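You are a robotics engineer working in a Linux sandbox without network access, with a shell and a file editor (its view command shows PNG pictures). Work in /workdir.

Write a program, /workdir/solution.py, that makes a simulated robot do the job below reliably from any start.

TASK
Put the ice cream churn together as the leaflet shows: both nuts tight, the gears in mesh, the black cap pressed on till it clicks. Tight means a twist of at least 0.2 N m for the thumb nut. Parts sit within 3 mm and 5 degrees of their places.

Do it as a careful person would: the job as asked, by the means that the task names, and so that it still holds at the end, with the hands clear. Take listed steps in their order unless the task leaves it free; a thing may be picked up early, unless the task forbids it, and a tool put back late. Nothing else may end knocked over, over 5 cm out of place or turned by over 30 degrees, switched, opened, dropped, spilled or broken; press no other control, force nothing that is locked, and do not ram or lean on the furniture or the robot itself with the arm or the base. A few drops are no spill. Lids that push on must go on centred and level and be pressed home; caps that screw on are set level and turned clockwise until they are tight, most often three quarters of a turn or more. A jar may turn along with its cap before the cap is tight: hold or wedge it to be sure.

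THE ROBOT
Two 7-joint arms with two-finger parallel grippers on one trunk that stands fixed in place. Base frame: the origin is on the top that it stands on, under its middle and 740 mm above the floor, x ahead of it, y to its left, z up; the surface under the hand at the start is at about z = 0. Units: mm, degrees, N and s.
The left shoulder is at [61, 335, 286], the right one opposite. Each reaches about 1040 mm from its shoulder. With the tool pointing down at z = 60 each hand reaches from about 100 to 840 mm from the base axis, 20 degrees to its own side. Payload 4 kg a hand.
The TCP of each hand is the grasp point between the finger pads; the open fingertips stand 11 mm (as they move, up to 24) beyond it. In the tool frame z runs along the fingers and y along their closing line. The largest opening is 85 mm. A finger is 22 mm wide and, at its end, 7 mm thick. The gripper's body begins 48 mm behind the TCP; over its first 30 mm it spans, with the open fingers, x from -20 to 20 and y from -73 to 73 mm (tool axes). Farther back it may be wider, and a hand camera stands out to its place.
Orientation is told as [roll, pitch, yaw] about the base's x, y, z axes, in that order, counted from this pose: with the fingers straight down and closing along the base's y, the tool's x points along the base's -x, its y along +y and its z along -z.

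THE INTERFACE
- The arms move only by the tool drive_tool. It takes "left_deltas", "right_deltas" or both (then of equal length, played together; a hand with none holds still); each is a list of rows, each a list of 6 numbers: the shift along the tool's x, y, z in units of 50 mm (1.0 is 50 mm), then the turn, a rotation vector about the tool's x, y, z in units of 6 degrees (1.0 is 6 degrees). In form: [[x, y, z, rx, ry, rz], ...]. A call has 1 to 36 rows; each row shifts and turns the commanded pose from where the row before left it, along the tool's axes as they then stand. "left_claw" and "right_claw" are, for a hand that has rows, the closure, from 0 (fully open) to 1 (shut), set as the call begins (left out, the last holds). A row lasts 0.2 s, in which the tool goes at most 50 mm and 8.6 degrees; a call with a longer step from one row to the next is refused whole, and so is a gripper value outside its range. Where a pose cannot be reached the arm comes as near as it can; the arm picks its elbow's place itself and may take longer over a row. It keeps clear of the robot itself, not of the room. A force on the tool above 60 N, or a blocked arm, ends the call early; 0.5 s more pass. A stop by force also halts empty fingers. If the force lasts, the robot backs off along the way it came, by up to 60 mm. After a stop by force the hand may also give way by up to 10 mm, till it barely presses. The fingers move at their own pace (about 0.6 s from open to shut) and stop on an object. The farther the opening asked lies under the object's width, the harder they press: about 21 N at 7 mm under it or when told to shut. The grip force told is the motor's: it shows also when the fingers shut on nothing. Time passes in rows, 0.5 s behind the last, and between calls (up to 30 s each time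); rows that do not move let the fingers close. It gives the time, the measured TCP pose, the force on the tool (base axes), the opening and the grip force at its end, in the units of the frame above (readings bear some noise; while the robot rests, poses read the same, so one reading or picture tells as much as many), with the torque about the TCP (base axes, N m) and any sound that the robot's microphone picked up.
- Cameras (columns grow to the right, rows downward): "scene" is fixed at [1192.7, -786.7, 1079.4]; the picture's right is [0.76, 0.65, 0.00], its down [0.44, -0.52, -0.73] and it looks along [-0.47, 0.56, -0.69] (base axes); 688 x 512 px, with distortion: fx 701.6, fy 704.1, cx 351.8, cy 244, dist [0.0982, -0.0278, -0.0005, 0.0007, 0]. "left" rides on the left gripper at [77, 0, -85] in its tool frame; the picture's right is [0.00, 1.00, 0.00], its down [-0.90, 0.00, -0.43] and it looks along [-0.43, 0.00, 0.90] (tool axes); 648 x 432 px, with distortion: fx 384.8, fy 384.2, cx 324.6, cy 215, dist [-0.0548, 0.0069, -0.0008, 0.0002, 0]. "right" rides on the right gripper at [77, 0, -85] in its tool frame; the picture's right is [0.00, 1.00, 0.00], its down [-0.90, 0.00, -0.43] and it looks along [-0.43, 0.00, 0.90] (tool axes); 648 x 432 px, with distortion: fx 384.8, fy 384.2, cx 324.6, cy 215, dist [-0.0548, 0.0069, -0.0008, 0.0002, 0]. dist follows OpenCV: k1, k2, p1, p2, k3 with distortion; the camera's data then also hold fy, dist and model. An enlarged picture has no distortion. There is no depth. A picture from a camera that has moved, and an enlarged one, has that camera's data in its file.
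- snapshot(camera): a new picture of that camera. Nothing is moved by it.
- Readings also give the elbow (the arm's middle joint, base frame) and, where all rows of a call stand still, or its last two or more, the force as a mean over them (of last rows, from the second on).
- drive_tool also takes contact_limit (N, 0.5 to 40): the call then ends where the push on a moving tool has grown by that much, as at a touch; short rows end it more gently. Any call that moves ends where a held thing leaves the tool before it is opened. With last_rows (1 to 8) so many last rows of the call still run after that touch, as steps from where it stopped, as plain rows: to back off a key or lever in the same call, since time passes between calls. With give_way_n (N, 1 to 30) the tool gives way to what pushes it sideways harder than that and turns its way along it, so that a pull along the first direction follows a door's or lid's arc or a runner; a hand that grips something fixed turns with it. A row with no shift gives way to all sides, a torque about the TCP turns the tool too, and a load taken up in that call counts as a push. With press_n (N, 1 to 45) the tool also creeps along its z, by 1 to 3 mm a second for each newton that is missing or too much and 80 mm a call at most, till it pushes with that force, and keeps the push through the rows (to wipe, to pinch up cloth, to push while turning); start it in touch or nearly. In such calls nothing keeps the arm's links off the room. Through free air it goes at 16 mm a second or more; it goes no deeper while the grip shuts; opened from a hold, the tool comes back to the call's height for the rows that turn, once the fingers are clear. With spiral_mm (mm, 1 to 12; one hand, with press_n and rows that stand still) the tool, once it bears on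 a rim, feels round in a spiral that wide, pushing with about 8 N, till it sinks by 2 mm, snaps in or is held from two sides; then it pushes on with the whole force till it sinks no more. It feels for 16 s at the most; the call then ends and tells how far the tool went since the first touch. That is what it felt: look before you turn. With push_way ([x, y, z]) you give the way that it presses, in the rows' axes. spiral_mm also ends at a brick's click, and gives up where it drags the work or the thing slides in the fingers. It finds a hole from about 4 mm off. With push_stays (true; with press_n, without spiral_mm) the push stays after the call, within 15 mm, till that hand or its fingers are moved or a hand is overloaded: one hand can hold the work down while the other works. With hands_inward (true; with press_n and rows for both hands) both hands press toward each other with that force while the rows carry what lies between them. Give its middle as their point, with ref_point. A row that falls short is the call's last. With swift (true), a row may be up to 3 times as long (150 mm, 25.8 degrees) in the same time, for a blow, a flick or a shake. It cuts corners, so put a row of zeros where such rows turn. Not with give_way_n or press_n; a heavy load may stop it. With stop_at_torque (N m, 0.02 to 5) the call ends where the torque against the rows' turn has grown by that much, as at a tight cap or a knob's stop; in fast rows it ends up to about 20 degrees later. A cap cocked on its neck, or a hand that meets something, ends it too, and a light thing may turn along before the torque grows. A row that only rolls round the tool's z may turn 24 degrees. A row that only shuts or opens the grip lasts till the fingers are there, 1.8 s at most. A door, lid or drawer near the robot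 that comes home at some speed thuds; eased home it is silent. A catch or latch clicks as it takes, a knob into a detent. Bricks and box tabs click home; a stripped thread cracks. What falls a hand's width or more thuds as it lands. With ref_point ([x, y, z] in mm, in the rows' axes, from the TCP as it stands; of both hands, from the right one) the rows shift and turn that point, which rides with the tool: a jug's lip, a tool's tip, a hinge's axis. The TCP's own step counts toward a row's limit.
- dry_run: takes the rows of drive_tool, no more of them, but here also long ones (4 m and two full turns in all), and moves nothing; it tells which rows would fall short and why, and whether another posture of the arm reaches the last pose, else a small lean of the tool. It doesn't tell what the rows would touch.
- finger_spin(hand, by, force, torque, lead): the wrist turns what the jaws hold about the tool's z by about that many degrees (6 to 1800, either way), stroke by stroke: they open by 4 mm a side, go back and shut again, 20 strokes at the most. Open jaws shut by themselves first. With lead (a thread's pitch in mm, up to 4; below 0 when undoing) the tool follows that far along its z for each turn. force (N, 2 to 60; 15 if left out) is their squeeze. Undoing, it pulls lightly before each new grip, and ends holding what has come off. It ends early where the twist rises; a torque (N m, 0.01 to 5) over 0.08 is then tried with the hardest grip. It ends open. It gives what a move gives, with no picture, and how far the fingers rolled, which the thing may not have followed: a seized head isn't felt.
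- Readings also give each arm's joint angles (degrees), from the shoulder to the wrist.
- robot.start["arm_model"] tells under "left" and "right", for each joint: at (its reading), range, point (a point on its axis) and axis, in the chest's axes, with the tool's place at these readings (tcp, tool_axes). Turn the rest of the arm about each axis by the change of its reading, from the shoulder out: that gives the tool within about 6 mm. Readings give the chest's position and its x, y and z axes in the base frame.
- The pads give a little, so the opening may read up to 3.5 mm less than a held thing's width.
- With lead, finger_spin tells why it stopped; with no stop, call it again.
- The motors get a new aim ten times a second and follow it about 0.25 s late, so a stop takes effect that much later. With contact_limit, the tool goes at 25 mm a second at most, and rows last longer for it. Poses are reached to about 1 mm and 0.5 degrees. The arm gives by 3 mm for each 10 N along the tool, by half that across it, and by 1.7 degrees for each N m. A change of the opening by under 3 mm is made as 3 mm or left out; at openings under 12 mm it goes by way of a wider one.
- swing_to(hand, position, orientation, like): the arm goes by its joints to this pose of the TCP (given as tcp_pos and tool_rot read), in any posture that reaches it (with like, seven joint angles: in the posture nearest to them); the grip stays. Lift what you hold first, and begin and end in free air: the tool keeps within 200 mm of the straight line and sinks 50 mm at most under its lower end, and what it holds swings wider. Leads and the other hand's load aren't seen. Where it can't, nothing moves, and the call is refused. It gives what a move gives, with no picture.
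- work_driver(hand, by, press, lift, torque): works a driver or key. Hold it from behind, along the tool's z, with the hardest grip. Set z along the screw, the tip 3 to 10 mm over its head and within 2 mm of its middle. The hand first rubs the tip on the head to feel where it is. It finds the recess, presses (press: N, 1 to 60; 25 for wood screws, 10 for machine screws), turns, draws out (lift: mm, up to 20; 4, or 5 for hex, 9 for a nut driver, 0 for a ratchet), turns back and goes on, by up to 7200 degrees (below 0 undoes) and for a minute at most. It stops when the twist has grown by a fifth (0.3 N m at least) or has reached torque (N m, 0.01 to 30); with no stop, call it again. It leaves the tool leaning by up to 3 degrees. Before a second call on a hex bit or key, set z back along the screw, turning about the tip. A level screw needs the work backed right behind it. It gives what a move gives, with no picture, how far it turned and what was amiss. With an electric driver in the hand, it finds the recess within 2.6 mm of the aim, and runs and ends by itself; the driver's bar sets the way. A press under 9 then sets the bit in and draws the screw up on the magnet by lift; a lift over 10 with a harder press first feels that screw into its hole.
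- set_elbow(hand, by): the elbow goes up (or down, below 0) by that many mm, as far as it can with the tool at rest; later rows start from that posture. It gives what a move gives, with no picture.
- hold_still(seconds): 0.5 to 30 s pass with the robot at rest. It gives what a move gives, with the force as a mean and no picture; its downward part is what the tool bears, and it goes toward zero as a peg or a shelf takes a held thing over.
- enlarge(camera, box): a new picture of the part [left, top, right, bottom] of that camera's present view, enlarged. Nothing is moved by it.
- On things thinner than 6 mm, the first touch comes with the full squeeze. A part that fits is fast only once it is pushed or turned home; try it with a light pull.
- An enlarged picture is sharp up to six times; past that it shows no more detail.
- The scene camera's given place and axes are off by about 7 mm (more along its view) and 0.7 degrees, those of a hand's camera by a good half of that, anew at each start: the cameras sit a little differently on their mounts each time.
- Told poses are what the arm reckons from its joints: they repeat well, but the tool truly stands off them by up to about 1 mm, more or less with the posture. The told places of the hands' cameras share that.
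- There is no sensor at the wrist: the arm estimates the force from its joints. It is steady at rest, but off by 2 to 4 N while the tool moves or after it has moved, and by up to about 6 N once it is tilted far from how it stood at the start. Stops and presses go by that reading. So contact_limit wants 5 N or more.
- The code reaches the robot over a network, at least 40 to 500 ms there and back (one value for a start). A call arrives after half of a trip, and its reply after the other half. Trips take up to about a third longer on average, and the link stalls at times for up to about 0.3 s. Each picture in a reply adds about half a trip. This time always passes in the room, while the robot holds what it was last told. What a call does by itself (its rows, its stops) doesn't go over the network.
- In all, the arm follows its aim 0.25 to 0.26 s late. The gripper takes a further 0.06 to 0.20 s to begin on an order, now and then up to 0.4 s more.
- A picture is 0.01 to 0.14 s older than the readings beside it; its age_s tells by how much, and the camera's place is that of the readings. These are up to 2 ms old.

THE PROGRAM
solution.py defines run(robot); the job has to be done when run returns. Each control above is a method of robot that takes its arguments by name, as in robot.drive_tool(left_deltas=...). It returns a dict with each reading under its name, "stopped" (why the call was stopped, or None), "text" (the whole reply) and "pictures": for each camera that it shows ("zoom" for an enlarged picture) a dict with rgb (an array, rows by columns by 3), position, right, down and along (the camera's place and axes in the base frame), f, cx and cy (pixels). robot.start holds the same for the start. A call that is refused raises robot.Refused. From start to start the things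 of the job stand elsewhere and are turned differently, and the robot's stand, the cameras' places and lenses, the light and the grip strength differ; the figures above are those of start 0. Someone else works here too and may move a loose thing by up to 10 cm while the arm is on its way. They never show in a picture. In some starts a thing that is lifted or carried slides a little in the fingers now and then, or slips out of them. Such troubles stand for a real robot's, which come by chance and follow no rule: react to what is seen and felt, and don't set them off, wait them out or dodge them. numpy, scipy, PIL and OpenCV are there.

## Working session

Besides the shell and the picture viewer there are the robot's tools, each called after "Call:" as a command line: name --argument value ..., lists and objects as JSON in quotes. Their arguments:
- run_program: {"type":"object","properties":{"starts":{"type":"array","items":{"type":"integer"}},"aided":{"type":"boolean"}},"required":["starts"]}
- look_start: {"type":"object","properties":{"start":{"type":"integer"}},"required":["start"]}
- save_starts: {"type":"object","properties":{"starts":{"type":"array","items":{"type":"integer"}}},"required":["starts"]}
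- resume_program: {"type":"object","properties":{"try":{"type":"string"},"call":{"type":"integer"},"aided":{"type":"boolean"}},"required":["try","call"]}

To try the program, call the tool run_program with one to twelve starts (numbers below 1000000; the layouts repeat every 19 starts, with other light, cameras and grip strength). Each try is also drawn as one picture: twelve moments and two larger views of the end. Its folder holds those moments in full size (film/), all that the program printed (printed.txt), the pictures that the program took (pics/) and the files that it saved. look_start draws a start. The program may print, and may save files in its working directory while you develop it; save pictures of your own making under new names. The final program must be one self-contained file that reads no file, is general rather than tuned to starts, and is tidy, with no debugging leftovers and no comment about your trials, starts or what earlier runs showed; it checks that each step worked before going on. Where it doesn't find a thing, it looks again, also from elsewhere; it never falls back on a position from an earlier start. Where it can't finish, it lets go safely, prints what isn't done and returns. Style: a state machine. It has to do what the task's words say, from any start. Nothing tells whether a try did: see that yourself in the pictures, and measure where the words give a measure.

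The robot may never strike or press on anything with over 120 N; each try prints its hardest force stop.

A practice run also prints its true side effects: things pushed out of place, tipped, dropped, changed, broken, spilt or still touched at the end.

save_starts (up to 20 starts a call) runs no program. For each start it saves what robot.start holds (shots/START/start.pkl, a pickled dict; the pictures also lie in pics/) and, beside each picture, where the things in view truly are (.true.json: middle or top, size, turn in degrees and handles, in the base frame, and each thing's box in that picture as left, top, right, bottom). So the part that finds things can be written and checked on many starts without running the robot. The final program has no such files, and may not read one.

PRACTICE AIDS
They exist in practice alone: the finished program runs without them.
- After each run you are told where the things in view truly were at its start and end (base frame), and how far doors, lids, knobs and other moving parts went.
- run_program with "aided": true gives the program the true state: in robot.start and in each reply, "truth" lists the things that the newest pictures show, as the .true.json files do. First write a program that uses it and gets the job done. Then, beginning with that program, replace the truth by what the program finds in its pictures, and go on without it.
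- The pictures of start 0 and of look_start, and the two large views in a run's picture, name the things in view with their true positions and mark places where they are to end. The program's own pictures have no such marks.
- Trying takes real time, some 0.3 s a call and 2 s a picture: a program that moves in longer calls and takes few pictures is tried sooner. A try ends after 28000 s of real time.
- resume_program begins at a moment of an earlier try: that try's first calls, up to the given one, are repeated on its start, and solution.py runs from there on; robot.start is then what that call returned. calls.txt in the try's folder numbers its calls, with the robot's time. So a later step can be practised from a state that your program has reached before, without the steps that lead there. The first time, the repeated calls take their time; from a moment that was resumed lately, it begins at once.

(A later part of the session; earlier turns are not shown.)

View /tmp/a.png

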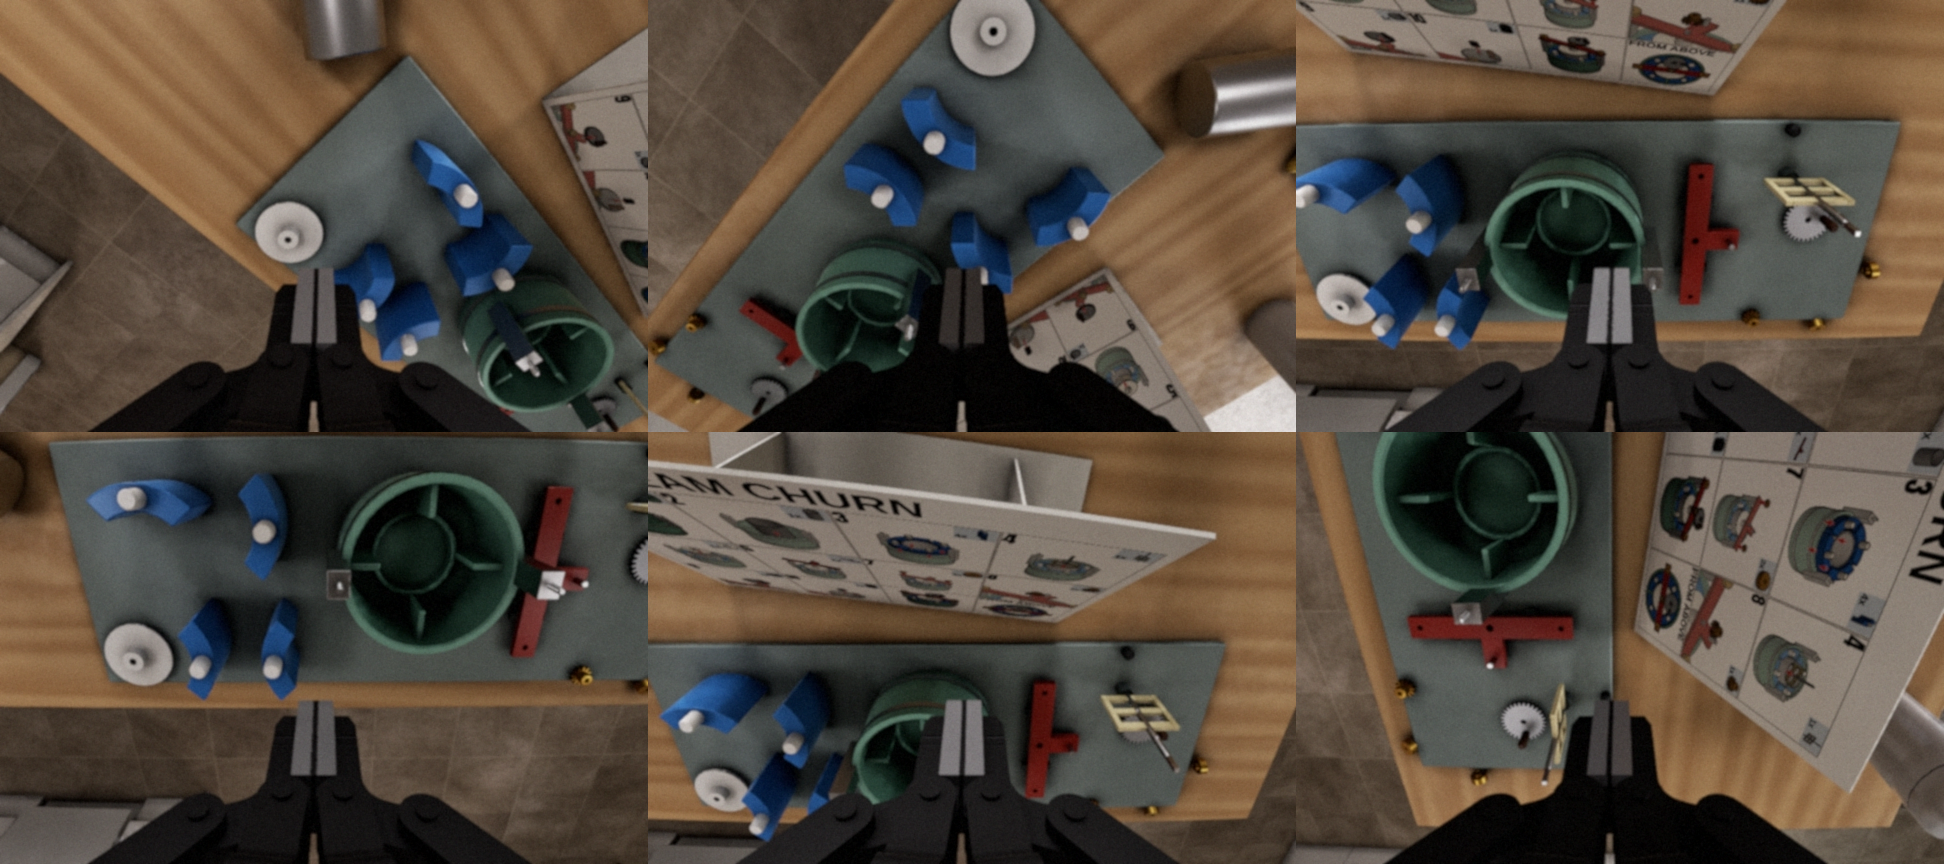

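```bash
cd /workdir/dev; ls; cat build.sh; wc -l src/*; cat dev.json
```

```text
build.sh
c1.py
c2.py
c3.py
cal4.pkl
collect.py
d1.pkl
d1.py
d2.py
d3.py
d4.py
d5.py
dev.json
dims.py
ed.py
ex1.py
ex2.py
ex3.py
ex_lib.py
f1.py
f2.py
f3.py
f4.py
f5.py
harness.py
lib.py
lv.py
mont.py
ov
p1.py
poses4.pkl
probe_mount.py
probe_wrist.py
r1.py
src
src_v1
src_v2
src_v3
src_v4
src_v5
src_v6
t1.py
t10.py
t11.py
t2.py
t3.py
t4.py
t5.py
t6.py
t7.py
t8.py
t9.py
trace.py
v1.py
w1.py
w2.py
w3.py
#!/bin/sh
# usage: build.sh extra-files...   (none: the final program)
cd /workdir/dev; cat src/*.py "$@" > ../solution.py
   238 src/a_geometry.py
   321 src/b_parts.py
   268 src/c_vision.py
   172 src/d_finder.py
   199 src/e_hand.py
   341 src/f_room.py
   685 src/g_job.py
  2224 total
{"max_setbacks":8,"max_time":2000,"go_on":false,"seed":2,"stop_after":6,"drop":{"canister":[120,28,0.7],"freezer block":[130,30,0.4],"paddle":[140,15,0.85]}}
```

```bash
cd /workdir/dev; cat src/f_room.py
```

```text
# ---------------------------------------------------------------- planning round what is known to stand in the room

SAFE_GAP = 22.0
TALLEST_LOOSE = 135.0
STAND_OFF, LIFT = 45.0, 35.0


def backed(tool, distance):
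    return tool @ pose((0, 0, -distance))


def raised(frame, height):
    return shifted(frame, (0, 0, height))


def crowding(clearance):
    return 6.0 / max(clearance, 0.5)


class Plan:
    """A hand takes a thing by a grip (the tool in the thing's frame) and brings it to a goal."""

    def __init__(self, hand, thing, grip, width, opening, goal, final):
        self.hand, self.thing, self.grip, self.width, self.opening = hand, thing, grip, width, opening
        self.origin, self.goal, self.final = thing.frame, goal, final
        self.hold = inverse(grip)  # the hold for which the goal was chosen
        self.failures = 0

    def lift(self):
        """How far the thing is lifted at first; a toppled one needs room to swing down between the pads."""
        return LIFT + 1.4 * self.thing.shape.radius * self.thing.kind.has_toppled(self.origin)

    def hover(self):
        """The thing's pose over the goal."""
        return raised(self.goal, self.thing.kind.hover if self.final else LIFT)

    def shun(self):
        """Makes grips like this one dearer from now on."""
        self.hand.shunned.append(self.origin @ self.grip)


class Room:
    """The ground and the given things, as obstacles."""

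    def __init__(self, things, board):
        self.things = [thing for thing in things if thing.frame is not None]
        self.board = board
        self.cloud = np.vstack([(0, 0, -1000), *(transform(thing.frame, thing.shape.cloud) for thing in self.things)])
        self.tree = cKDTree(self.cloud)
        self._patches = {}

    def heights(self, points):
        """How far points are above the board or, beside it, above the table."""
        if self.board is None:
            return points[..., 2]
        local = transform(inverse(self.board), points)
        return points[..., 2] - BOARD_TOP * np.all(np.abs(local[..., :2] - BOARD_MIDDLE) < BOARD_HALF, axis=-1)

    def ground_gap(self, tools, opening):
        corners = gripper_corners(round(opening))
        return self.heights(corners @ np.swapaxes(tools[..., :3, :3], -1, -2) + tools[..., None, :3, 3]).min(-1)

    def hand_gap(self, hand, tool, opening, most=SAFE_GAP + 3):
        """How near the hand and the forearm come to any thing."""
        cell = tuple(np.round(tool[:3, 3] / 40))
        if cell not in self._patches:
            near = np.linalg.norm(self.cloud - np.multiply(cell, 40), axis=1) < 245
            self._patches[cell] = self.cloud[near & (self.cloud[:, 2] > cell[2] * 40 - 90)].astype(np.float32)
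        wrist = backed(tool, WRIST)[:3, 3]
        arm = np.vstack([np.linspace(backed(tool, 150)[:3, 3], wrist, 5), np.linspace(wrist, hand.posture(tool)[3], 7)])
        most = min(most, self.tree.query(arm, distance_upper_bound=55 + most)[0].min() - 55)
        return gripper_gap(transform(inverse(tool), self._patches[cell]), opening, most)

    def free_gap(self, hand, tool, opening, cargo=NO_CARGO):
        """How near the hand or its cargo comes to any thing or to the ground."""
        points = transform(tool, cargo)
        return min(self.hand_gap(hand, tool, opening), self.ground_gap(tool, opening), self.heights(points).min(initial=30),
                   self.tree.query(points, distance_upper_bound=30)[0].min(initial=30))

    def route(self, hand, start, goal, opening, cargo=NO_CARGO):
        """A clear path for the tool: straight if it may be, else up, across and down. None if there is none."""
        first, last = attitude(start), attitude(goal)
        ends = [self.free_gap(hand, end, opening, cargo) for end in (start, goal)]
        hanging = np.vstack([cargo, (0, 0, fingertip(opening))])
        turns = sorted((wrap(last[3] - first[3]) + whole for whole in (0, 360, -360)), key=abs)
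        for level, yaw in itertools.product((0, *range(120, 440, 25)), turns):
            last[3] = first[3] + yaw
            up, down = (self._column(hand, end, level) for end in (start, goal))
            low, high = up[-1][:3, 3], down[-1][:3, 3]
            count = int(max(np.linalg.norm(high - low) / 25, np.abs(last - first).max() / 12)) + 2
            crossing = [tool_at(low + (high - low) * s, first + (last - first) * s) for s in np.linspace(0, 1, count)]
            if level:
                crossing[1:-1] = [self._within_reach(hand, tool) for tool in crossing[1:-1]]
            path = [*up, *crossing[1:-1], *down[::-1]]
            far = [tool for tool in crossing if min(level_gap(tool, start), level_gap(tool, goal)) > 60]
            if not self._playable(hand, path) or any(transform(tool, hanging)[:, 2].min() < TALLEST_LOOSE for tool in far):
                continue
            checks = [(tool, min(SAFE_GAP, ends[0] - 2 + 0.3 * gap(tool, start), ends[1] - 2 + 0.3 * gap(tool, goal)))
                      for tool in crossing]
            checks += [(tool, min(end, 8) - 2) for column, end in zip((up, down), ends) for tool in column[1:]]
            if all(self.free_gap(hand, tool, opening, cargo) >= need for tool, need in checks[::3] + checks[1::3] + checks[2::3]):
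                return path[1:]
        return None

    def _column(self, hand, tool, level):
        """Poses from the tool's up to a level: straight up as far as the arm reaches."""
        rise, span = max(level - tool[2, 3], 0), hand.posture(tool)[0]
        heights = np.linspace(0, rise, int(np.ceil(rise / 25)) + 1)[1:]
        return [tool, *(self._within_reach(hand, raised(tool, height), max(span, 715)) for height in heights)]

    @staticmethod
    def _within_reach(hand, tool, span=715):
        reach = backed(tool, WRIST)[:3, 3] - hand.shoulder
        flat = np.linalg.norm(reach[:2])
        allowed = np.sqrt(np.clip(flat ** 2, 300 ** 2 - reach[2] ** 2, max(span ** 2 - reach[2] ** 2, 0)))
        return shifted(tool, reach * (1, 1, 0) * (allowed / flat - 1))

    @staticmethod
    def _playable(hand, path):
        span, bend, roll, _ = hand.posture(np.array(path))
        roll = np.unwrap(np.append(hand.roll if path[0] is hand.tool else roll[0], roll), period=360)[1:]
        return (span.max() < max(728, span[0] + 1) and bend.max() < max(114, bend[0] + 1) and bend.min() > min(10, bend[0] - 1)
                and np.abs(roll).max() < max(170, abs(roll[0]) + 5) and abs(roll[-1]) < 175)

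    def nearby(self, hand):
        """The present pose of the tool and those round it to which the way is clear, the near ones first."""
        tools, cargo = [hand.tool], hand.cargo()
        for distance, lift, angle in itertools.product((35, 70, 105), (5, 40), range(0, 360, 45)):
            tool = shifted(hand.tool, distance * heading(angle) + lift * Z)
            if np.isfinite(hand.strain(tool)) and all(self.free_gap(hand, blend(hand.tool, tool, share), hand.width, cargo) > 8
                                                      for share in np.linspace(0, 1, distance // 17 + 1)[1:]):
                tools.append(tool)
        return tools

    def in_sight(self, eye, target, radius):
        """Whether no thing stands between an eye and a ball round the target."""
        length = np.linalg.norm(eye - target)
        steps = np.arange(radius + 6, length, 8.0)
        distances = self.tree.query(target + np.outer(steps, unit(eye - target)), distance_upper_bound=30)[0]
        return bool(np.all(distances > np.minimum(radius * 0.7, 20) * (1 - steps / length) + 2))

    def viewpoints(self, hand, target, radius, unlike=()):
        """Poses of the tool, best first, from which the camera sees the target along a way unlike the given ones."""
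        outward = unit((target - hand.shoulder) * (1, 1, 0))
        yaw = attitude(hand.tool)[3]
        tools, sights = [], []
        for lean, turned in itertools.product((0, 20, 40, -15), range(0, 360, 30)):
            rotation = tool_at(target, np.append(np.cross(outward, Z) * lean, yaw + turned))[:3, :3]
            for ahead, aside, distance in itertools.product((0.1, 0.4), (-0.4, 0, 0.4), (250, 310, 390)):
                sights.append(rotation @ unit((-ahead, aside, 1)))
                tools.append(pose(target - sights[-1] * (distance + radius) - rotation @ CAMERA_MOUNT[:3, 3], rotation))
        tools, sights = np.array(tools), np.array(sights)
        costs = (2 * hand.strain(tools) + np.abs(hand.posture(tools)[2] - hand.roll) / 90 + 3 * (1 + tools[:, 2, 2])
                 + np.linalg.norm(tools[:, :3, 3] - hand.tool[:3, 3], axis=1) / 250
                 + np.linalg.norm(tools[:, :3, 3] - target, axis=1) / 100 + 20 * (sights[:, 2] + np.cos(0.4)) ** 2)
        for way in unlike:
            costs += np.maximum(35 - np.degrees(np.arccos(np.clip(sights @ unit(way), -1, 1))), 0) / 4
        costs[tools[:, 2, 3] < 220] = np.inf
        hidden_ones = []
        for tool in tools[np.argsort(costs)[:min(np.isfinite(costs).sum(), 150)]]:
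            if self.hand_gap(hand, tool, FULL_OPENING) > SAFE_GAP:
                if self.in_sight(transform(tool, CAMERA_MOUNT[:3, 3]), target, radius):
                    yield tool
                else:
                    hidden_ones.append(tool)
        yield from hidden_ones[:3]

    def free_spots(self, hands, radius, count=3):
        """Open places on the board, handy for all these hands, to set a part down."""
        spots = transform(self.board, grid((360, 20), (110, 20), (0, 1)) + (*BOARD_MIDDLE, 0))
        spots[:, 2] = BOARD_TOP
        low = self.tree.query(spots + (0, 0, 15))[0]
        high = self.tree.query(spots + (0, 0, 110))[0]
        distances = np.array([np.linalg.norm((spots - hand.shoulder)[:, :2], axis=1) for hand in hands])
        scores = (np.minimum(low - radius, 60) + np.minimum(high, 170) / 2
                  - np.abs(distances - 520).max(0) / 4 - np.maximum(distances.max(0) - 640, 0))
        return peaks(spots, np.where(low > min(radius, 0.4 * radius + 20) + 12, scores, -np.inf), count, 70)

    def _picks(self, hand, thing, final):
        """Grips that this hand can reach without touching the ground, the cheapest first."""
        grips, widths, slants, sides, costs = thing.kind.grips()
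        tools = thing.frame @ grips
        keep = tools[:, 2, 2] < (-0.2 if thing.kind.has_toppled(thing.frame) else -0.45)
        if final:
            keep &= (slants <= thing.kind.slant) & ((sides == 0) | (thing.kind.slant > 0))
            costs = costs + slants / 20
        grips, widths, costs, tools = grips[keep], widths[keep], costs[keep], tools[keep]
        costs = costs + hand.strain(tools) + hand.strain(backed(tools, STAND_OFF)) + 3 * (1 + tools[:, 2, 2])
        costs += np.abs(hand.posture(tools)[2] - hand.roll) / 400
        toward_camera = np.einsum("ni,ni->n", thing.shape.middle - grips[:, :3, 3], grips[:, :3, 0])
        costs += np.maximum(-25 - toward_camera, 0) / 12
        settle = self.heights(transform(thing.frame, thing.shape.cloud)).min()
        for width in np.unique(widths):
            rows = np.flatnonzero((widths == width) & np.isfinite(costs))
            above = self.ground_gap(tools[rows], width) - (settle if settle < 3 else 0)
            costs[rows] += np.where(above > 0.6, np.maximum(2.5 - above, 0) * 0.6, np.inf)
        order = np.argsort(costs)[:np.isfinite(costs).sum()]
        return zip(costs[order], grips[order], widths[order])

    def _headroom(self, shape, frames):
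        """For poses of a part on its side: the room, up to 80 mm, for a hand that leans toward its top."""
        axes = frames[:, None, :3, 2]
        tops = frames[:, None, :3, 3] + axes * shape.vertices[:, 2].max()
        places = tops + (axes + Z) * np.array([60, 110, 160])[:, None]
        return np.minimum(self.tree.query(places, distance_upper_bound=80)[0].min(1), 80)

    def rests(self, hand, thing, grip, width, spots):
        """Poses on the board in which the thing is easier to take than now, with their costs."""
        closing, goals, costs = grip[:3, 1], [], []
        rests = [(turn(closing, sign * tilt), 4.0 if tilt > 45 else 0.0, 0.03 * (tilt % 90))
                 for tilt in thing.kind.rests for sign in (1, -1)[:1 + (tilt > 0)]
                 if tilt < 45 or tilt < tilt_of(thing.frame) - 30]
        lie, axis = thing.frame[:3, :3], thing.frame[:3, 2]
        if tilt_of(thing.frame) > 40:
            rests.append((turn_onto(axis, axis * (1, 1, 0)) @ lie if thing.kind.body else lie, 12.0, 0.0))
        for rotation, unfinished, wobble in rests:
            if (rotation @ grip[:3, :3])[2, 2] > -0.45:
                continue
            foot = (thing.shape.vertices @ rotation[2]).min()
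            drop = max(1.2 - (transform(grip, gripper_corners(round(width))) @ rotation[2]).min() + foot, 0)
            if drop > 3:
                continue
            middle = rotation @ thing.shape.middle
            lying = pose((-middle[0], -middle[1], drop - foot), rotation)
            for rank, spot in enumerate(spots):
                placed = np.array([upright(spot, yaw) @ lying for yaw in range(0, 360, 30)])
                away = np.maximum(placed[:, :3, 2] @ unit((spot - hand.shoulder) * (1, 1, 0)), 0)
                cramped = 1 - self._headroom(thing.shape, placed) / 80 if unfinished else 0
                goals.append(placed)
                costs.append(unfinished + wobble + 0.6 * drop + 0.3 * rank + 8 * away + 12 * cramped
                             + 3 * (1 + (rotation @ grip[:3, :3])[2, 2]))
        return (np.concatenate(goals), np.concatenate(costs)) if goals else (np.zeros((0, 4, 4)), np.zeros(0))

    def best_goal(self, hand, kind, grip, width, goals, costs, final, most=np.inf, roll=None):
        """Of the goals for a held part, the cheapest at which there is room to let go of it: (cost, goal) or None."""
        tools = goals @ grip
        above = tools.copy()
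        above[:, 2, 3] += kind.hover if final else LIFT
        costs = costs + hand.strain(tools) + hand.strain(above)
        costs += np.abs(hand.posture(tools)[2] - (hand.roll if roll is None else roll)) / 400
        best = None
        for index in np.argsort(costs)[:12]:
            if costs[index] >= most:
                break
            clearance = self.hand_gap(hand, tools[index], min(width + 6, FULL_OPENING), 12)
            if not final:
                points = transform(goals[index], kind.shape.sparse)
                clearance = min(clearance, self.tree.query(points, distance_upper_bound=18)[0].min() - 6)
            if clearance > 1.0 and costs[index] + crowding(clearance) - crowding(12) < most:
                most = costs[index] + crowding(clearance) - crowding(12)
                best = most, goals[index]
        return best

    def plan(self, hand, thing, seats, least=np.inf, taker=None):
        """The best way for a hand to bring a thing to one of the seats or, given a taker, to a pose on the board
        that is easier for that hand. Returns (cost, plan), or None if there is no way that costs less than least."""
        final = taker is None
        spots = [] if final else self.free_spots((hand, taker), thing.shape.radius)
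        patience = (600 if least > 6 else 60) if final else 5000
        best = None
        for count, (cost, grip, width) in enumerate(self._picks(hand, thing, final)):
            if cost >= least or count > patience:
                break
            tool = thing.frame @ grip
            goals, costs = (seats, np.zeros(len(seats))) if final else self.rests(hand, thing, grip, width, spots)
            if not len(goals) or cost + costs.min() >= least:
                continue
            for spare in (22, 14, 8):
                opening = min(width + spare, FULL_OPENING)
                clearance = self.hand_gap(hand, tool, opening, 12)
                if clearance > 4:
                    break
            cost += crowding(clearance) - crowding(12) + (22 - spare) / 20
            if clearance < 1.0 or cost + costs.min() >= least or self.ground_gap(tool, opening) < -2:
                continue
            found = self.best_goal(hand, thing.kind, grip, width, goals, costs, final, least - cost, hand.posture(tool)[2])
            if found and thing.kind.can_pinch(grip, width) and all(
                    self.hand_gap(hand, backed(tool, back), opening, 3) > 1 for back in (20, 45)):
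                least = cost + found[0]
                best = least, Plan(hand, thing, grip, width, opening, found[1], final)
                patience = min(patience, count + (40 if final else 1500))
        return best

    def drags(self, hand, thing):
        """Strokes by which the shut fingertips, set on a thing, draw it into the open: (merit, first pose, last pose)."""
        cloud = transform(thing.frame, thing.shape.cloud)
        hand_place = thing.middle() + thing.frame[:3, 2] * (thing.shape.radius + 70) + 90 * Z
        for way, length in itertools.product(map(heading, range(0, 360, 30)), (60, 110)):
            gaps = [self.tree.query(cloud + way * step)[0].min() for step in range(0, length + 1, 10)]
            if min(gaps) < min(gaps[0], 6) - 2 or gaps[-1] < 6:
                continue
            room = min(gaps[-1], 30) + min(self.tree.query(hand_place + way * length)[0], 120) / 2
            for ahead, lean, yaw in itertools.product((0, 0.3), (0, 20), range(0, 360, 45)):
                spot = thing.middle() + way * ahead * thing.shape.radius
                spot[2] = cloud[np.linalg.norm((cloud - spot)[:, :2], axis=1) < 9, 2].max(initial=0)
                first = backed(tool_at(spot, np.append(np.cross(Z, way) * lean, yaw)), fingertip(0))
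                stroke = np.array([shifted(first, way * step) for step in np.linspace(0, length, 5)])
                merit = room - 10 * hand.strain(stroke).max() - 20 * ahead - lean / 4
                if merit > -np.inf and self.heights(spot) > 3 and all(self.hand_gap(hand, tool, 0) > 6 for tool in stroke):
                    yield merit, stroke[0], stroke[-1]


class Coverage:
    """How much each place on the table is still worth a look, and from where to look next."""

    def __init__(self):
        self.places = grid((TABLE_HALF[0], 30), (TABLE_HALF[1], 30), (0, 1)) + (*TABLE_MIDDLE, 25)
        self.unseen = np.ones(len(self.places))
        self.used = set()

    def best_view(self, hands, active, board, near=None):
        """The hand and the pose of its tool, high over everything, that shows the most that is worth seeing."""
        if board is None:
            outside = np.abs(self.places[:, :2] - (500, 0)) - 200
        else:
            outside = np.abs(transform(inverse(board), self.places)[:, :2] - BOARD_MIDDLE) - BOARD_HALF - 40
        worth = self.unseen * (0.03 + np.exp(-np.linalg.norm(np.maximum(outside, 0), axis=1) / 50))
        if near is not None:
            worth *= 0.1 + np.exp(-(np.linalg.norm((self.places - near)[:, :2], axis=1) / 200) ** 2)
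        options = []
        for hand, x, y, yaw in itertools.product(hands, (300, 420, 540, 640), (-100, 60, 220, 380, 540), range(0, 360, 45)):
            tool = tool_at((x, hand.sign * y, 380), np.array([0, 0, 0, yaw]))
            if (hand.side, x, y, yaw) not in self.used and np.isfinite(hand.strain(tool)):
                gain = worth @ self._quality(hand.camera(tool))
                options.append((gain * (1 if hand is active else 0.6), (hand.side, x, y, yaw), hand, tool))
        _, key, hand, tool = max(options, key=lambda option: option[0])
        self.used.add(key)
        return hand, tool

    def _quality(self, camera):
        """How well each place shows, with the shut fingers at the bottom of the picture."""
        pixels = camera.project(self.places)
        behind_fingers = pixels[:, 1] - 250 > 1.2 * np.maximum(np.abs(pixels[:, 0] - 324) - 45, 0)
        steepness = (camera.eye[2] - self.places[:, 2]) / np.linalg.norm(camera.eye - self.places, axis=1)
        return (camera.inside(pixels, 25) & ~behind_fingers) * steepness ** 2

    def note(self, view):
        hidden_places = view.blocked(self.places)
        self.unseen *= 1 - self._quality(view) * np.where(hidden_places, 0.3, 0.9)
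```

```bash
cd /workdir/dev; sed -n 1,345p src/g_job.py
```

```text
# ---------------------------------------------------------------- the job

LOOKOUT = 380.0
MOST_SETBACKS = 10
NUT_TORQUE, NUT_PITCH = 0.33, 1.0
FIND_ORDER = [BLOCK, BRIDGE, CANISTER, PADDLE, LID, CRANK, NUT, GEAR, CAP]

# A thing to measure: the point and span to look at, and how far off it may be in place, in turn and in spin.
Guide = collections.namedtuple("Guide", "thing point span shift swivel spins")


def levelled(frame):
    return pose(frame[:3, 3], turn_onto(frame[:3, 2], Z) @ frame[:3, :3])


class Job:
    """The state machine: each state is a method that returns the next state, or None at the end."""

    def __init__(self, robot):
        self.robot = robot
        self.hands = [Hand(robot, side) for side in ("left", "right")]
        self.hand = self.hands[0]  # the one at work; the other waits at the side
        self.pail, self.board, self.leaflet = Thing(PAIL), Thing(BOARD), Thing(LEAFLET)
        self.stand = Thing(STAND, np.eye(4))
        self.parts = [Thing(kind) for kind in LEAFLET_ORDER]
        self.plan = None
        self.must_look, self.last_seen = True, None  # whether a survey is due, and where a lost thing was
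        self.setbacks = self.regrasps = 0  # since a part last went home

    def run(self):
        state = self.get_ready
        while state:
            try:
                state = state()
            except (Trouble, self.robot.Refused) as trouble:
                print(f"{state.__name__}: {trouble}")
                self.setbacks += 1
                if isinstance(trouble, Blocked) and self.plan:
                    self.plan.shun()
                if self.setbacks > MOST_SETBACKS + 3:
                    break
                state = self.mind_slip() if isinstance(trouble, Slipped) else self.recover
                if self.setbacks > MOST_SETBACKS:
                    state = self.give_up
        undone = [part.kind.name for part in self.parts if not part.home]
        print("Not done: " + ", ".join(undone) if undone else "The churn is put together.")

    # ---- what is known

    def known(self, *but):
        things = [self.stand, self.pail, self.board, self.leaflet, *self.parts]
        return [thing for thing in things if thing.frame is not None and thing not in (*but, self.hand.load)]

    def room(self, *but):
        return Room(self.known(*but), self.board.frame)

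    def part(self, kind):
        return next(part for part in self.parts if part.kind is kind)

    def staged(self, views, *but):
        """Tells the views what may stand in their way, other than the given things."""
        things = [(thing.shape, thing.frame) for thing in self.known(self.board, *but)]
        for view in views:
            load = [(self.hand.load.shape, view.tool @ self.hand.hold)] if self.hand.load not in (None, *but) else []
            view.blockers = [view.fingers, *load, *things]
        return views

    def lose(self, thing):
        self.must_look, self.last_seen = True, thing.middle()
        thing.frame, thing.home = None, False

    def place_pail(self, frame):
        """Notes a new pose of the pail; what is home in it goes along."""
        for part in self.parts:
            if part.home:
                part.frame = frame @ inverse(self.pail.frame) @ part.frame
        self.pail.frame = frame

    def seats(self, part):
        """The free poses in which a part would be home."""
        kind, axis = part.kind, self.pail.frame
        if kind is BLOCK:
            seats = [spun(axis, yaw) @ pose((62, 0, 0)) for yaw in range(45, 360, 90)]
        elif kind is BRIDGE:
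            seats = [axis]
        elif kind is NUT:
            seats = [axis @ upright((x, 0, 0), yaw) for x in (STUD_X, -STUD_X) for yaw in ROUND]
        elif kind is GEAR:
            paddle = self.part(PADDLE).frame
            seats = [upright(transform(paddle, (0, 0, PADDLE_LENGTH)), yaw_of(paddle) + yaw) for yaw in range(0, 360, 90)]
        elif kind in (CRANK, CAP):
            pin = transform(self.part(BRIDGE).frame, (0, PIN_Y, 10))
            gear = self.part(GEAR).frame
            line = np.degrees(np.arctan2(*(pin - gear[:3, 3])[1::-1]))
            in_mesh = line + 186 - wrap(yaw_of(gear) - line, 30) * 12 / 30
            seats = [upright(pin, in_mesh + yaw) for yaw in range(0, 360, 12)]
        elif kind is CANISTER:
            seats = [spun(axis, yaw) for yaw in ROUND]
        else:
            seats = [upright(self.part(CANISTER).frame[:3, 3], yaw) for yaw in ROUND]
        taken = [other.frame for other in self.known(part) if other.kind is kind]
        seats = [raised(seat, axis[2, 3] + kind.seat - seat[2, 3]) for seat in seats
                 if all(level_gap(seat, other) > 25 for other in taken)]
        return np.array([seat for seat in seats if level_gap(seat, part.frame) < 12] or seats).reshape(-1, 4, 4)

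    def nearest_seat(self, part, frame):
        return min(self.seats(part), key=lambda seat: gap(seat, frame) + 0.3 * twist_between(seat, frame))

    # ---- moving about

    def way_to(self, tool, opening=None):
        hand = self.hand
        return self.room().route(hand, hand.tool, tool, max(opening or 0, hand.width), hand.cargo())

    def go(self, tool, opening=None):
        hand, path = self.hand, self.way_to(tool, opening)
        if path is None:
            raise Blocked(f"no clear way for the {hand.side} arm")
        hand.move(path, 30.0 if hand.load else 46.0, opening)
        hand.raise_elbow()

    def park(self):
        self.go(tool_at((400, self.hand.sign * 560, LOOKOUT), np.array([0, 0, 0, -self.hand.sign * 90])))

    def use(self, hand):
        if hand is not self.hand:
            self.park()
            self.hand = hand
        if hand.is_wound():
            self.park()
            hand.unwind()

    def calibrate(self):
        """Calibrates the working hand's camera if it isn't yet, over another background if need be."""
        hand = self.hand
        for attempt in range(4):
            if hand.calibrated:
                return
            if attempt:
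                self.go(shifted(hand.tool, (0, -hand.sign * 70, 0)))
            hand.calibrated = hand.calibrate() > 0.6 - 0.1 * attempt

    def wide_view(self, coverage, near):
        for _ in range(6):
            hand, tool = coverage.best_view(self.hands, self.hand, self.board.frame, near)
            self.use(hand)
            if self.way_to(tool):
                break
        self.go(tool)
        self.calibrate()
        if hand.width > 3:
            hand.set_opening(0)
        view = self.staged([hand.look()])[0]
        coverage.note(view)
        return view

    def close_views(self, place, radius, *but):
        """Two enlarged pictures of a place from different sides."""
        self.use(min(self.hands, key=lambda hand: np.linalg.norm(hand.shoulder - place) + 150 * (hand is not self.hand)))
        self.calibrate()
        views = []
        for _ in range(2):
            ways = [place - view.eye for view in views]
            for tool in itertools.islice(self.room(*but).viewpoints(self.hand, place, radius, ways), 5):
                if self.way_to(tool, FULL_OPENING):
                    self.go(tool, FULL_OPENING)
                    views.append(self.hand.look(place, 2 * radius + 45))
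                    break
        return self.staged(views, *but)

    # ---- finding

    def find_pail(self, views):
        """Finds the pail and, the first time, the board. Small changes are left to the close looks to tell."""
        self.staged(views, self.pail)
        frames = [recognise(PAIL, seed, views, 45, PAIL.usual, (BOARD_TOP,)).frame for seed in seeds(PAIL.spot, views, None, 2)]
        frames += [self.pail.frame] if self.pail.frame is not None else []
        sightings = [track(PAIL, upright((*frame[:2, 3], BOARD_TOP), yaw_of(frame)), views, (3, 3, 0.1), (0.1, 0.1, 2), 6, (0, -4, 4))
                     for frame in frames]
        if not sightings or likeliest(sightings).match < 0.4:
            return
        frame = levelled(likeliest(sightings).frame)
        if self.leaflet.frame is None:
            self.board.frame = self.pail.frame = find_board(frame, self.staged(views, self.pail))
        frame = spun(frame, 180) if abs(wrap(yaw_of(frame) - yaw_of(self.pail.frame))) > 90 else frame
        if gap(frame, self.pail.frame) > 6 or twist_between(frame, self.pail.frame) > 6:
            self.place_pail(frame)

    def place_leaflet(self, views, coverage):
        """Looks behind the board from one place after another till the leaflet's place is sure."""
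        for _ in range(4):
            views.append(self.wide_view(coverage, transform(self.board.frame, (0, 260, 0))))
            views[-1].balance(self.board.frame)
            sighting = find_leaflet(self.board.frame, views)
            if sighting.match > 0.55 and sighting.length > 1600:
                break
        self.leaflet.frame = sighting.frame

    def find_large(self, kind, views):
        """Looks for one more large part, standing or fallen. Tells whether it found a missing one."""
        for spot, ways, spread in ((kind.spot, kind.usual, 0.25), (kind.fallen_spot, kind.unusual, 0.35)):
            places = seeds(spot, self.staged(views), self.board.frame, 3)
            if ways is PADDLE.usual:
                places.insert(0, transform(self.board.frame, (*PADDLE_HOLDER, 70)))
            for place in places[:3]:
                sighting = recognise(kind, place, self.staged(views), spread * kind.shape.radius + 16, ways)
                part = sighting.match > 0.46 and sighting.length > 3 * kind.shape.radius and self.adopt(sighting)
                if part and (len(views) > 5 and ways is kind.usual or self.look_closely(part)):
                    return True
        return False

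    def find_small(self, kind, views, tried):
        """Looks closely at spots of a small part's colour that aren't tried yet. Tells whether it found a missing part."""
        places = seeds(kind.spot, self.staged(views), self.board.frame, 3)
        for place in [new for new in places if all(np.linalg.norm(new - old) > 15 for old in tried)][:2]:
            tried.append(place)
            close = self.close_views(place, kind.shape.radius + 8)
            if close:
                alike = [other for other in FIND_ORDER if other.spot == kind.spot]
                sighting = likeliest(recognise(other, place, close, 0.3 * kind.shape.radius + 7, other.usual) for other in alike)
                if sighting.match < 0.38 and kind.unusual:
                    sighting = recognise(kind, place, close, 20, kind.unusual)
                if sighting.match > 0.38 and self.adopt(sighting):
                    return True
        return False

    def adopt(self, sighting):
        """Gives a sighting to a part whose place is unknown, unless it shows a known part again. Returns that part."""
        middle = transform(sighting.frame, sighting.kind.shape.middle)
        same = [part for part in self.parts if part.kind is sighting.kind]
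        if any(part.frame is not None and np.linalg.norm(part.middle() - middle) < 14 for part in same):
            return None
        part = next((part for part in same if part.frame is None), None)
        if part:
            part.frame = sighting.frame
        return part

    def check_neighbours(self):
        """Looks whether the loose parts below the hand still lie where they did."""
        view = self.staged([self.hand.look()])[0]
        view.balance(self.board.frame)
        near = [part for part in self.parts if part.frame is not None and not part.home and level_gap(part.frame, view.tool) < 220]
        moved = [part for part in near if is_gone(part, self.staged([view], part)[0])]
        for part in moved:
            self.lose(part)
        if moved:
            raise Trouble(f"the {moved[0].kind.name} has been moved")

    def look_closely(self, part):
        """Measures a part whose pose is roughly known from two sides. Tells whether it is there."""
        close = self.close_views(part.middle(), part.shape.radius + 10, part)
        for spread, ways in ((14, [part.frame[:3, :3], *part.kind.usual]), (36, part.kind.unusual)):
            sighting = recognise(part.kind, part.middle(), close, spread, ways) if close and ways else None
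            if sighting and sighting.match > 0.38 and sighting.length > 2 * part.shape.radius:
                part.frame = sighting.frame
                return True
        self.lose(part)
        return False

    # ---- states: finding and planning

    def get_ready(self):
        for self.hand in self.hands[::-1]:
            self.hand.move([raised(self.hand.tool, max(LOOKOUT - self.hand.tool[2, 3], 1))])
            if self.hand.is_wound():
                self.hand.unwind()
        self.hand = self.hands[1]
        self.use(self.hands[0])
        return self.survey

    def survey(self):
        """Looks over the table from one place after another until every part is found."""
        coverage, views, tried = Coverage(), [], collections.defaultdict(list)
        first_time = self.leaflet.frame is None
        for count in range(1, 15):
            views.append(self.wide_view(coverage, self.last_seen))
            if self.pail.frame is None or count == (5 if first_time else 2):
                self.find_pail(views)
            if self.pail.frame is None or count < (5 if first_time else 2):
                continue
            for view in self.staged(views):
                view.balance(self.board.frame)
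            if self.leaflet.frame is None:
                self.place_leaflet(views, coverage)
            for kind in FIND_ORDER:
                found = True
                while found and any(part.kind is kind and part.frame is None for part in self.parts):
                    large = kind.shape.radius > SMALL
                    found = self.find_large(kind, views) if large else self.find_small(kind, views, tried[kind.spot])
            due = [part for part in self.parts if not part.home][0]
            if all(part.frame is not None for part in self.parts) or (count >= 9 and due.frame is not None):
                self.must_look, self.last_seen = False, None
                return self.choose
        self.setbacks += 3
        raise Trouble("not every part could be found")

    def taker(self, hand, seats):
        """The hand that is to put a part in after this hand has set it down."""
        tools = np.array([tool_at(seat[:3, 3] + 70 * Z, np.array([0, 0, 0, yaw])) for seat in seats for yaw in (0, 120, 240)])
        return min(self.hands, key=lambda other: other.strain(tools).min() - 0.5 * (other is hand))

    def best_plan(self, due):
        """Straight to the seat if a hand can do that well, else by way of the board."""
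        best, least = None, 12.0 + 4 * self.regrasps
        pairs = sorted(itertools.product(self.hands, due), key=lambda pair: np.linalg.norm(pair[0].shoulder - pair[1].middle()))
        for final in (True, False)[:1 + (self.regrasps < 7)]:
            for hand, part in pairs:
                change, seats = 1.5 * (hand is not self.hand), self.seats(part)
                found = self.room(part).plan(hand, part, seats, least - change, None if final else self.taker(hand, seats))
                if found:
                    least, best = found[0] + change - 0.7, found[1]
            if best:
                return best
            least = np.inf
        return None

    def passable(self, plan):
        """Whether there is a way to the part, and one for the part from there to its goal."""
        hand, tool = plan.hand, plan.origin @ plan.grip
        cargo = transform(plan.hold, plan.thing.shape.sparse)
        return (self.room().route(hand, hand.tool, backed(tool, STAND_OFF), max(plan.opening, hand.width))
                and self.room(plan.thing).route(hand, raised(tool, plan.lift()), plan.hover() @ plan.grip, plan.width, cargo))

    def choose(self):
        """Plans the leaflet's next step."""
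        waiting = [part for part in self.parts if not part.home]
        if not waiting:
            return self.finish
        due = [part for part in waiting if part.kind is waiting[0].kind and part.frame is not None]
        if self.must_look or not due:
            return self.survey
        for _ in range(8):
            self.plan = self.best_plan(due)
            if self.plan is None:
                break
            if self.passable(self.plan):
                return self.approach
            self.plan.shun()
        return self.drag

    def drag(self):
        """Draws a part that no hand can take a little way into the open, to find it anew there."""
        part = next(part for part in self.parts if not part.home and part.frame is not None)
```

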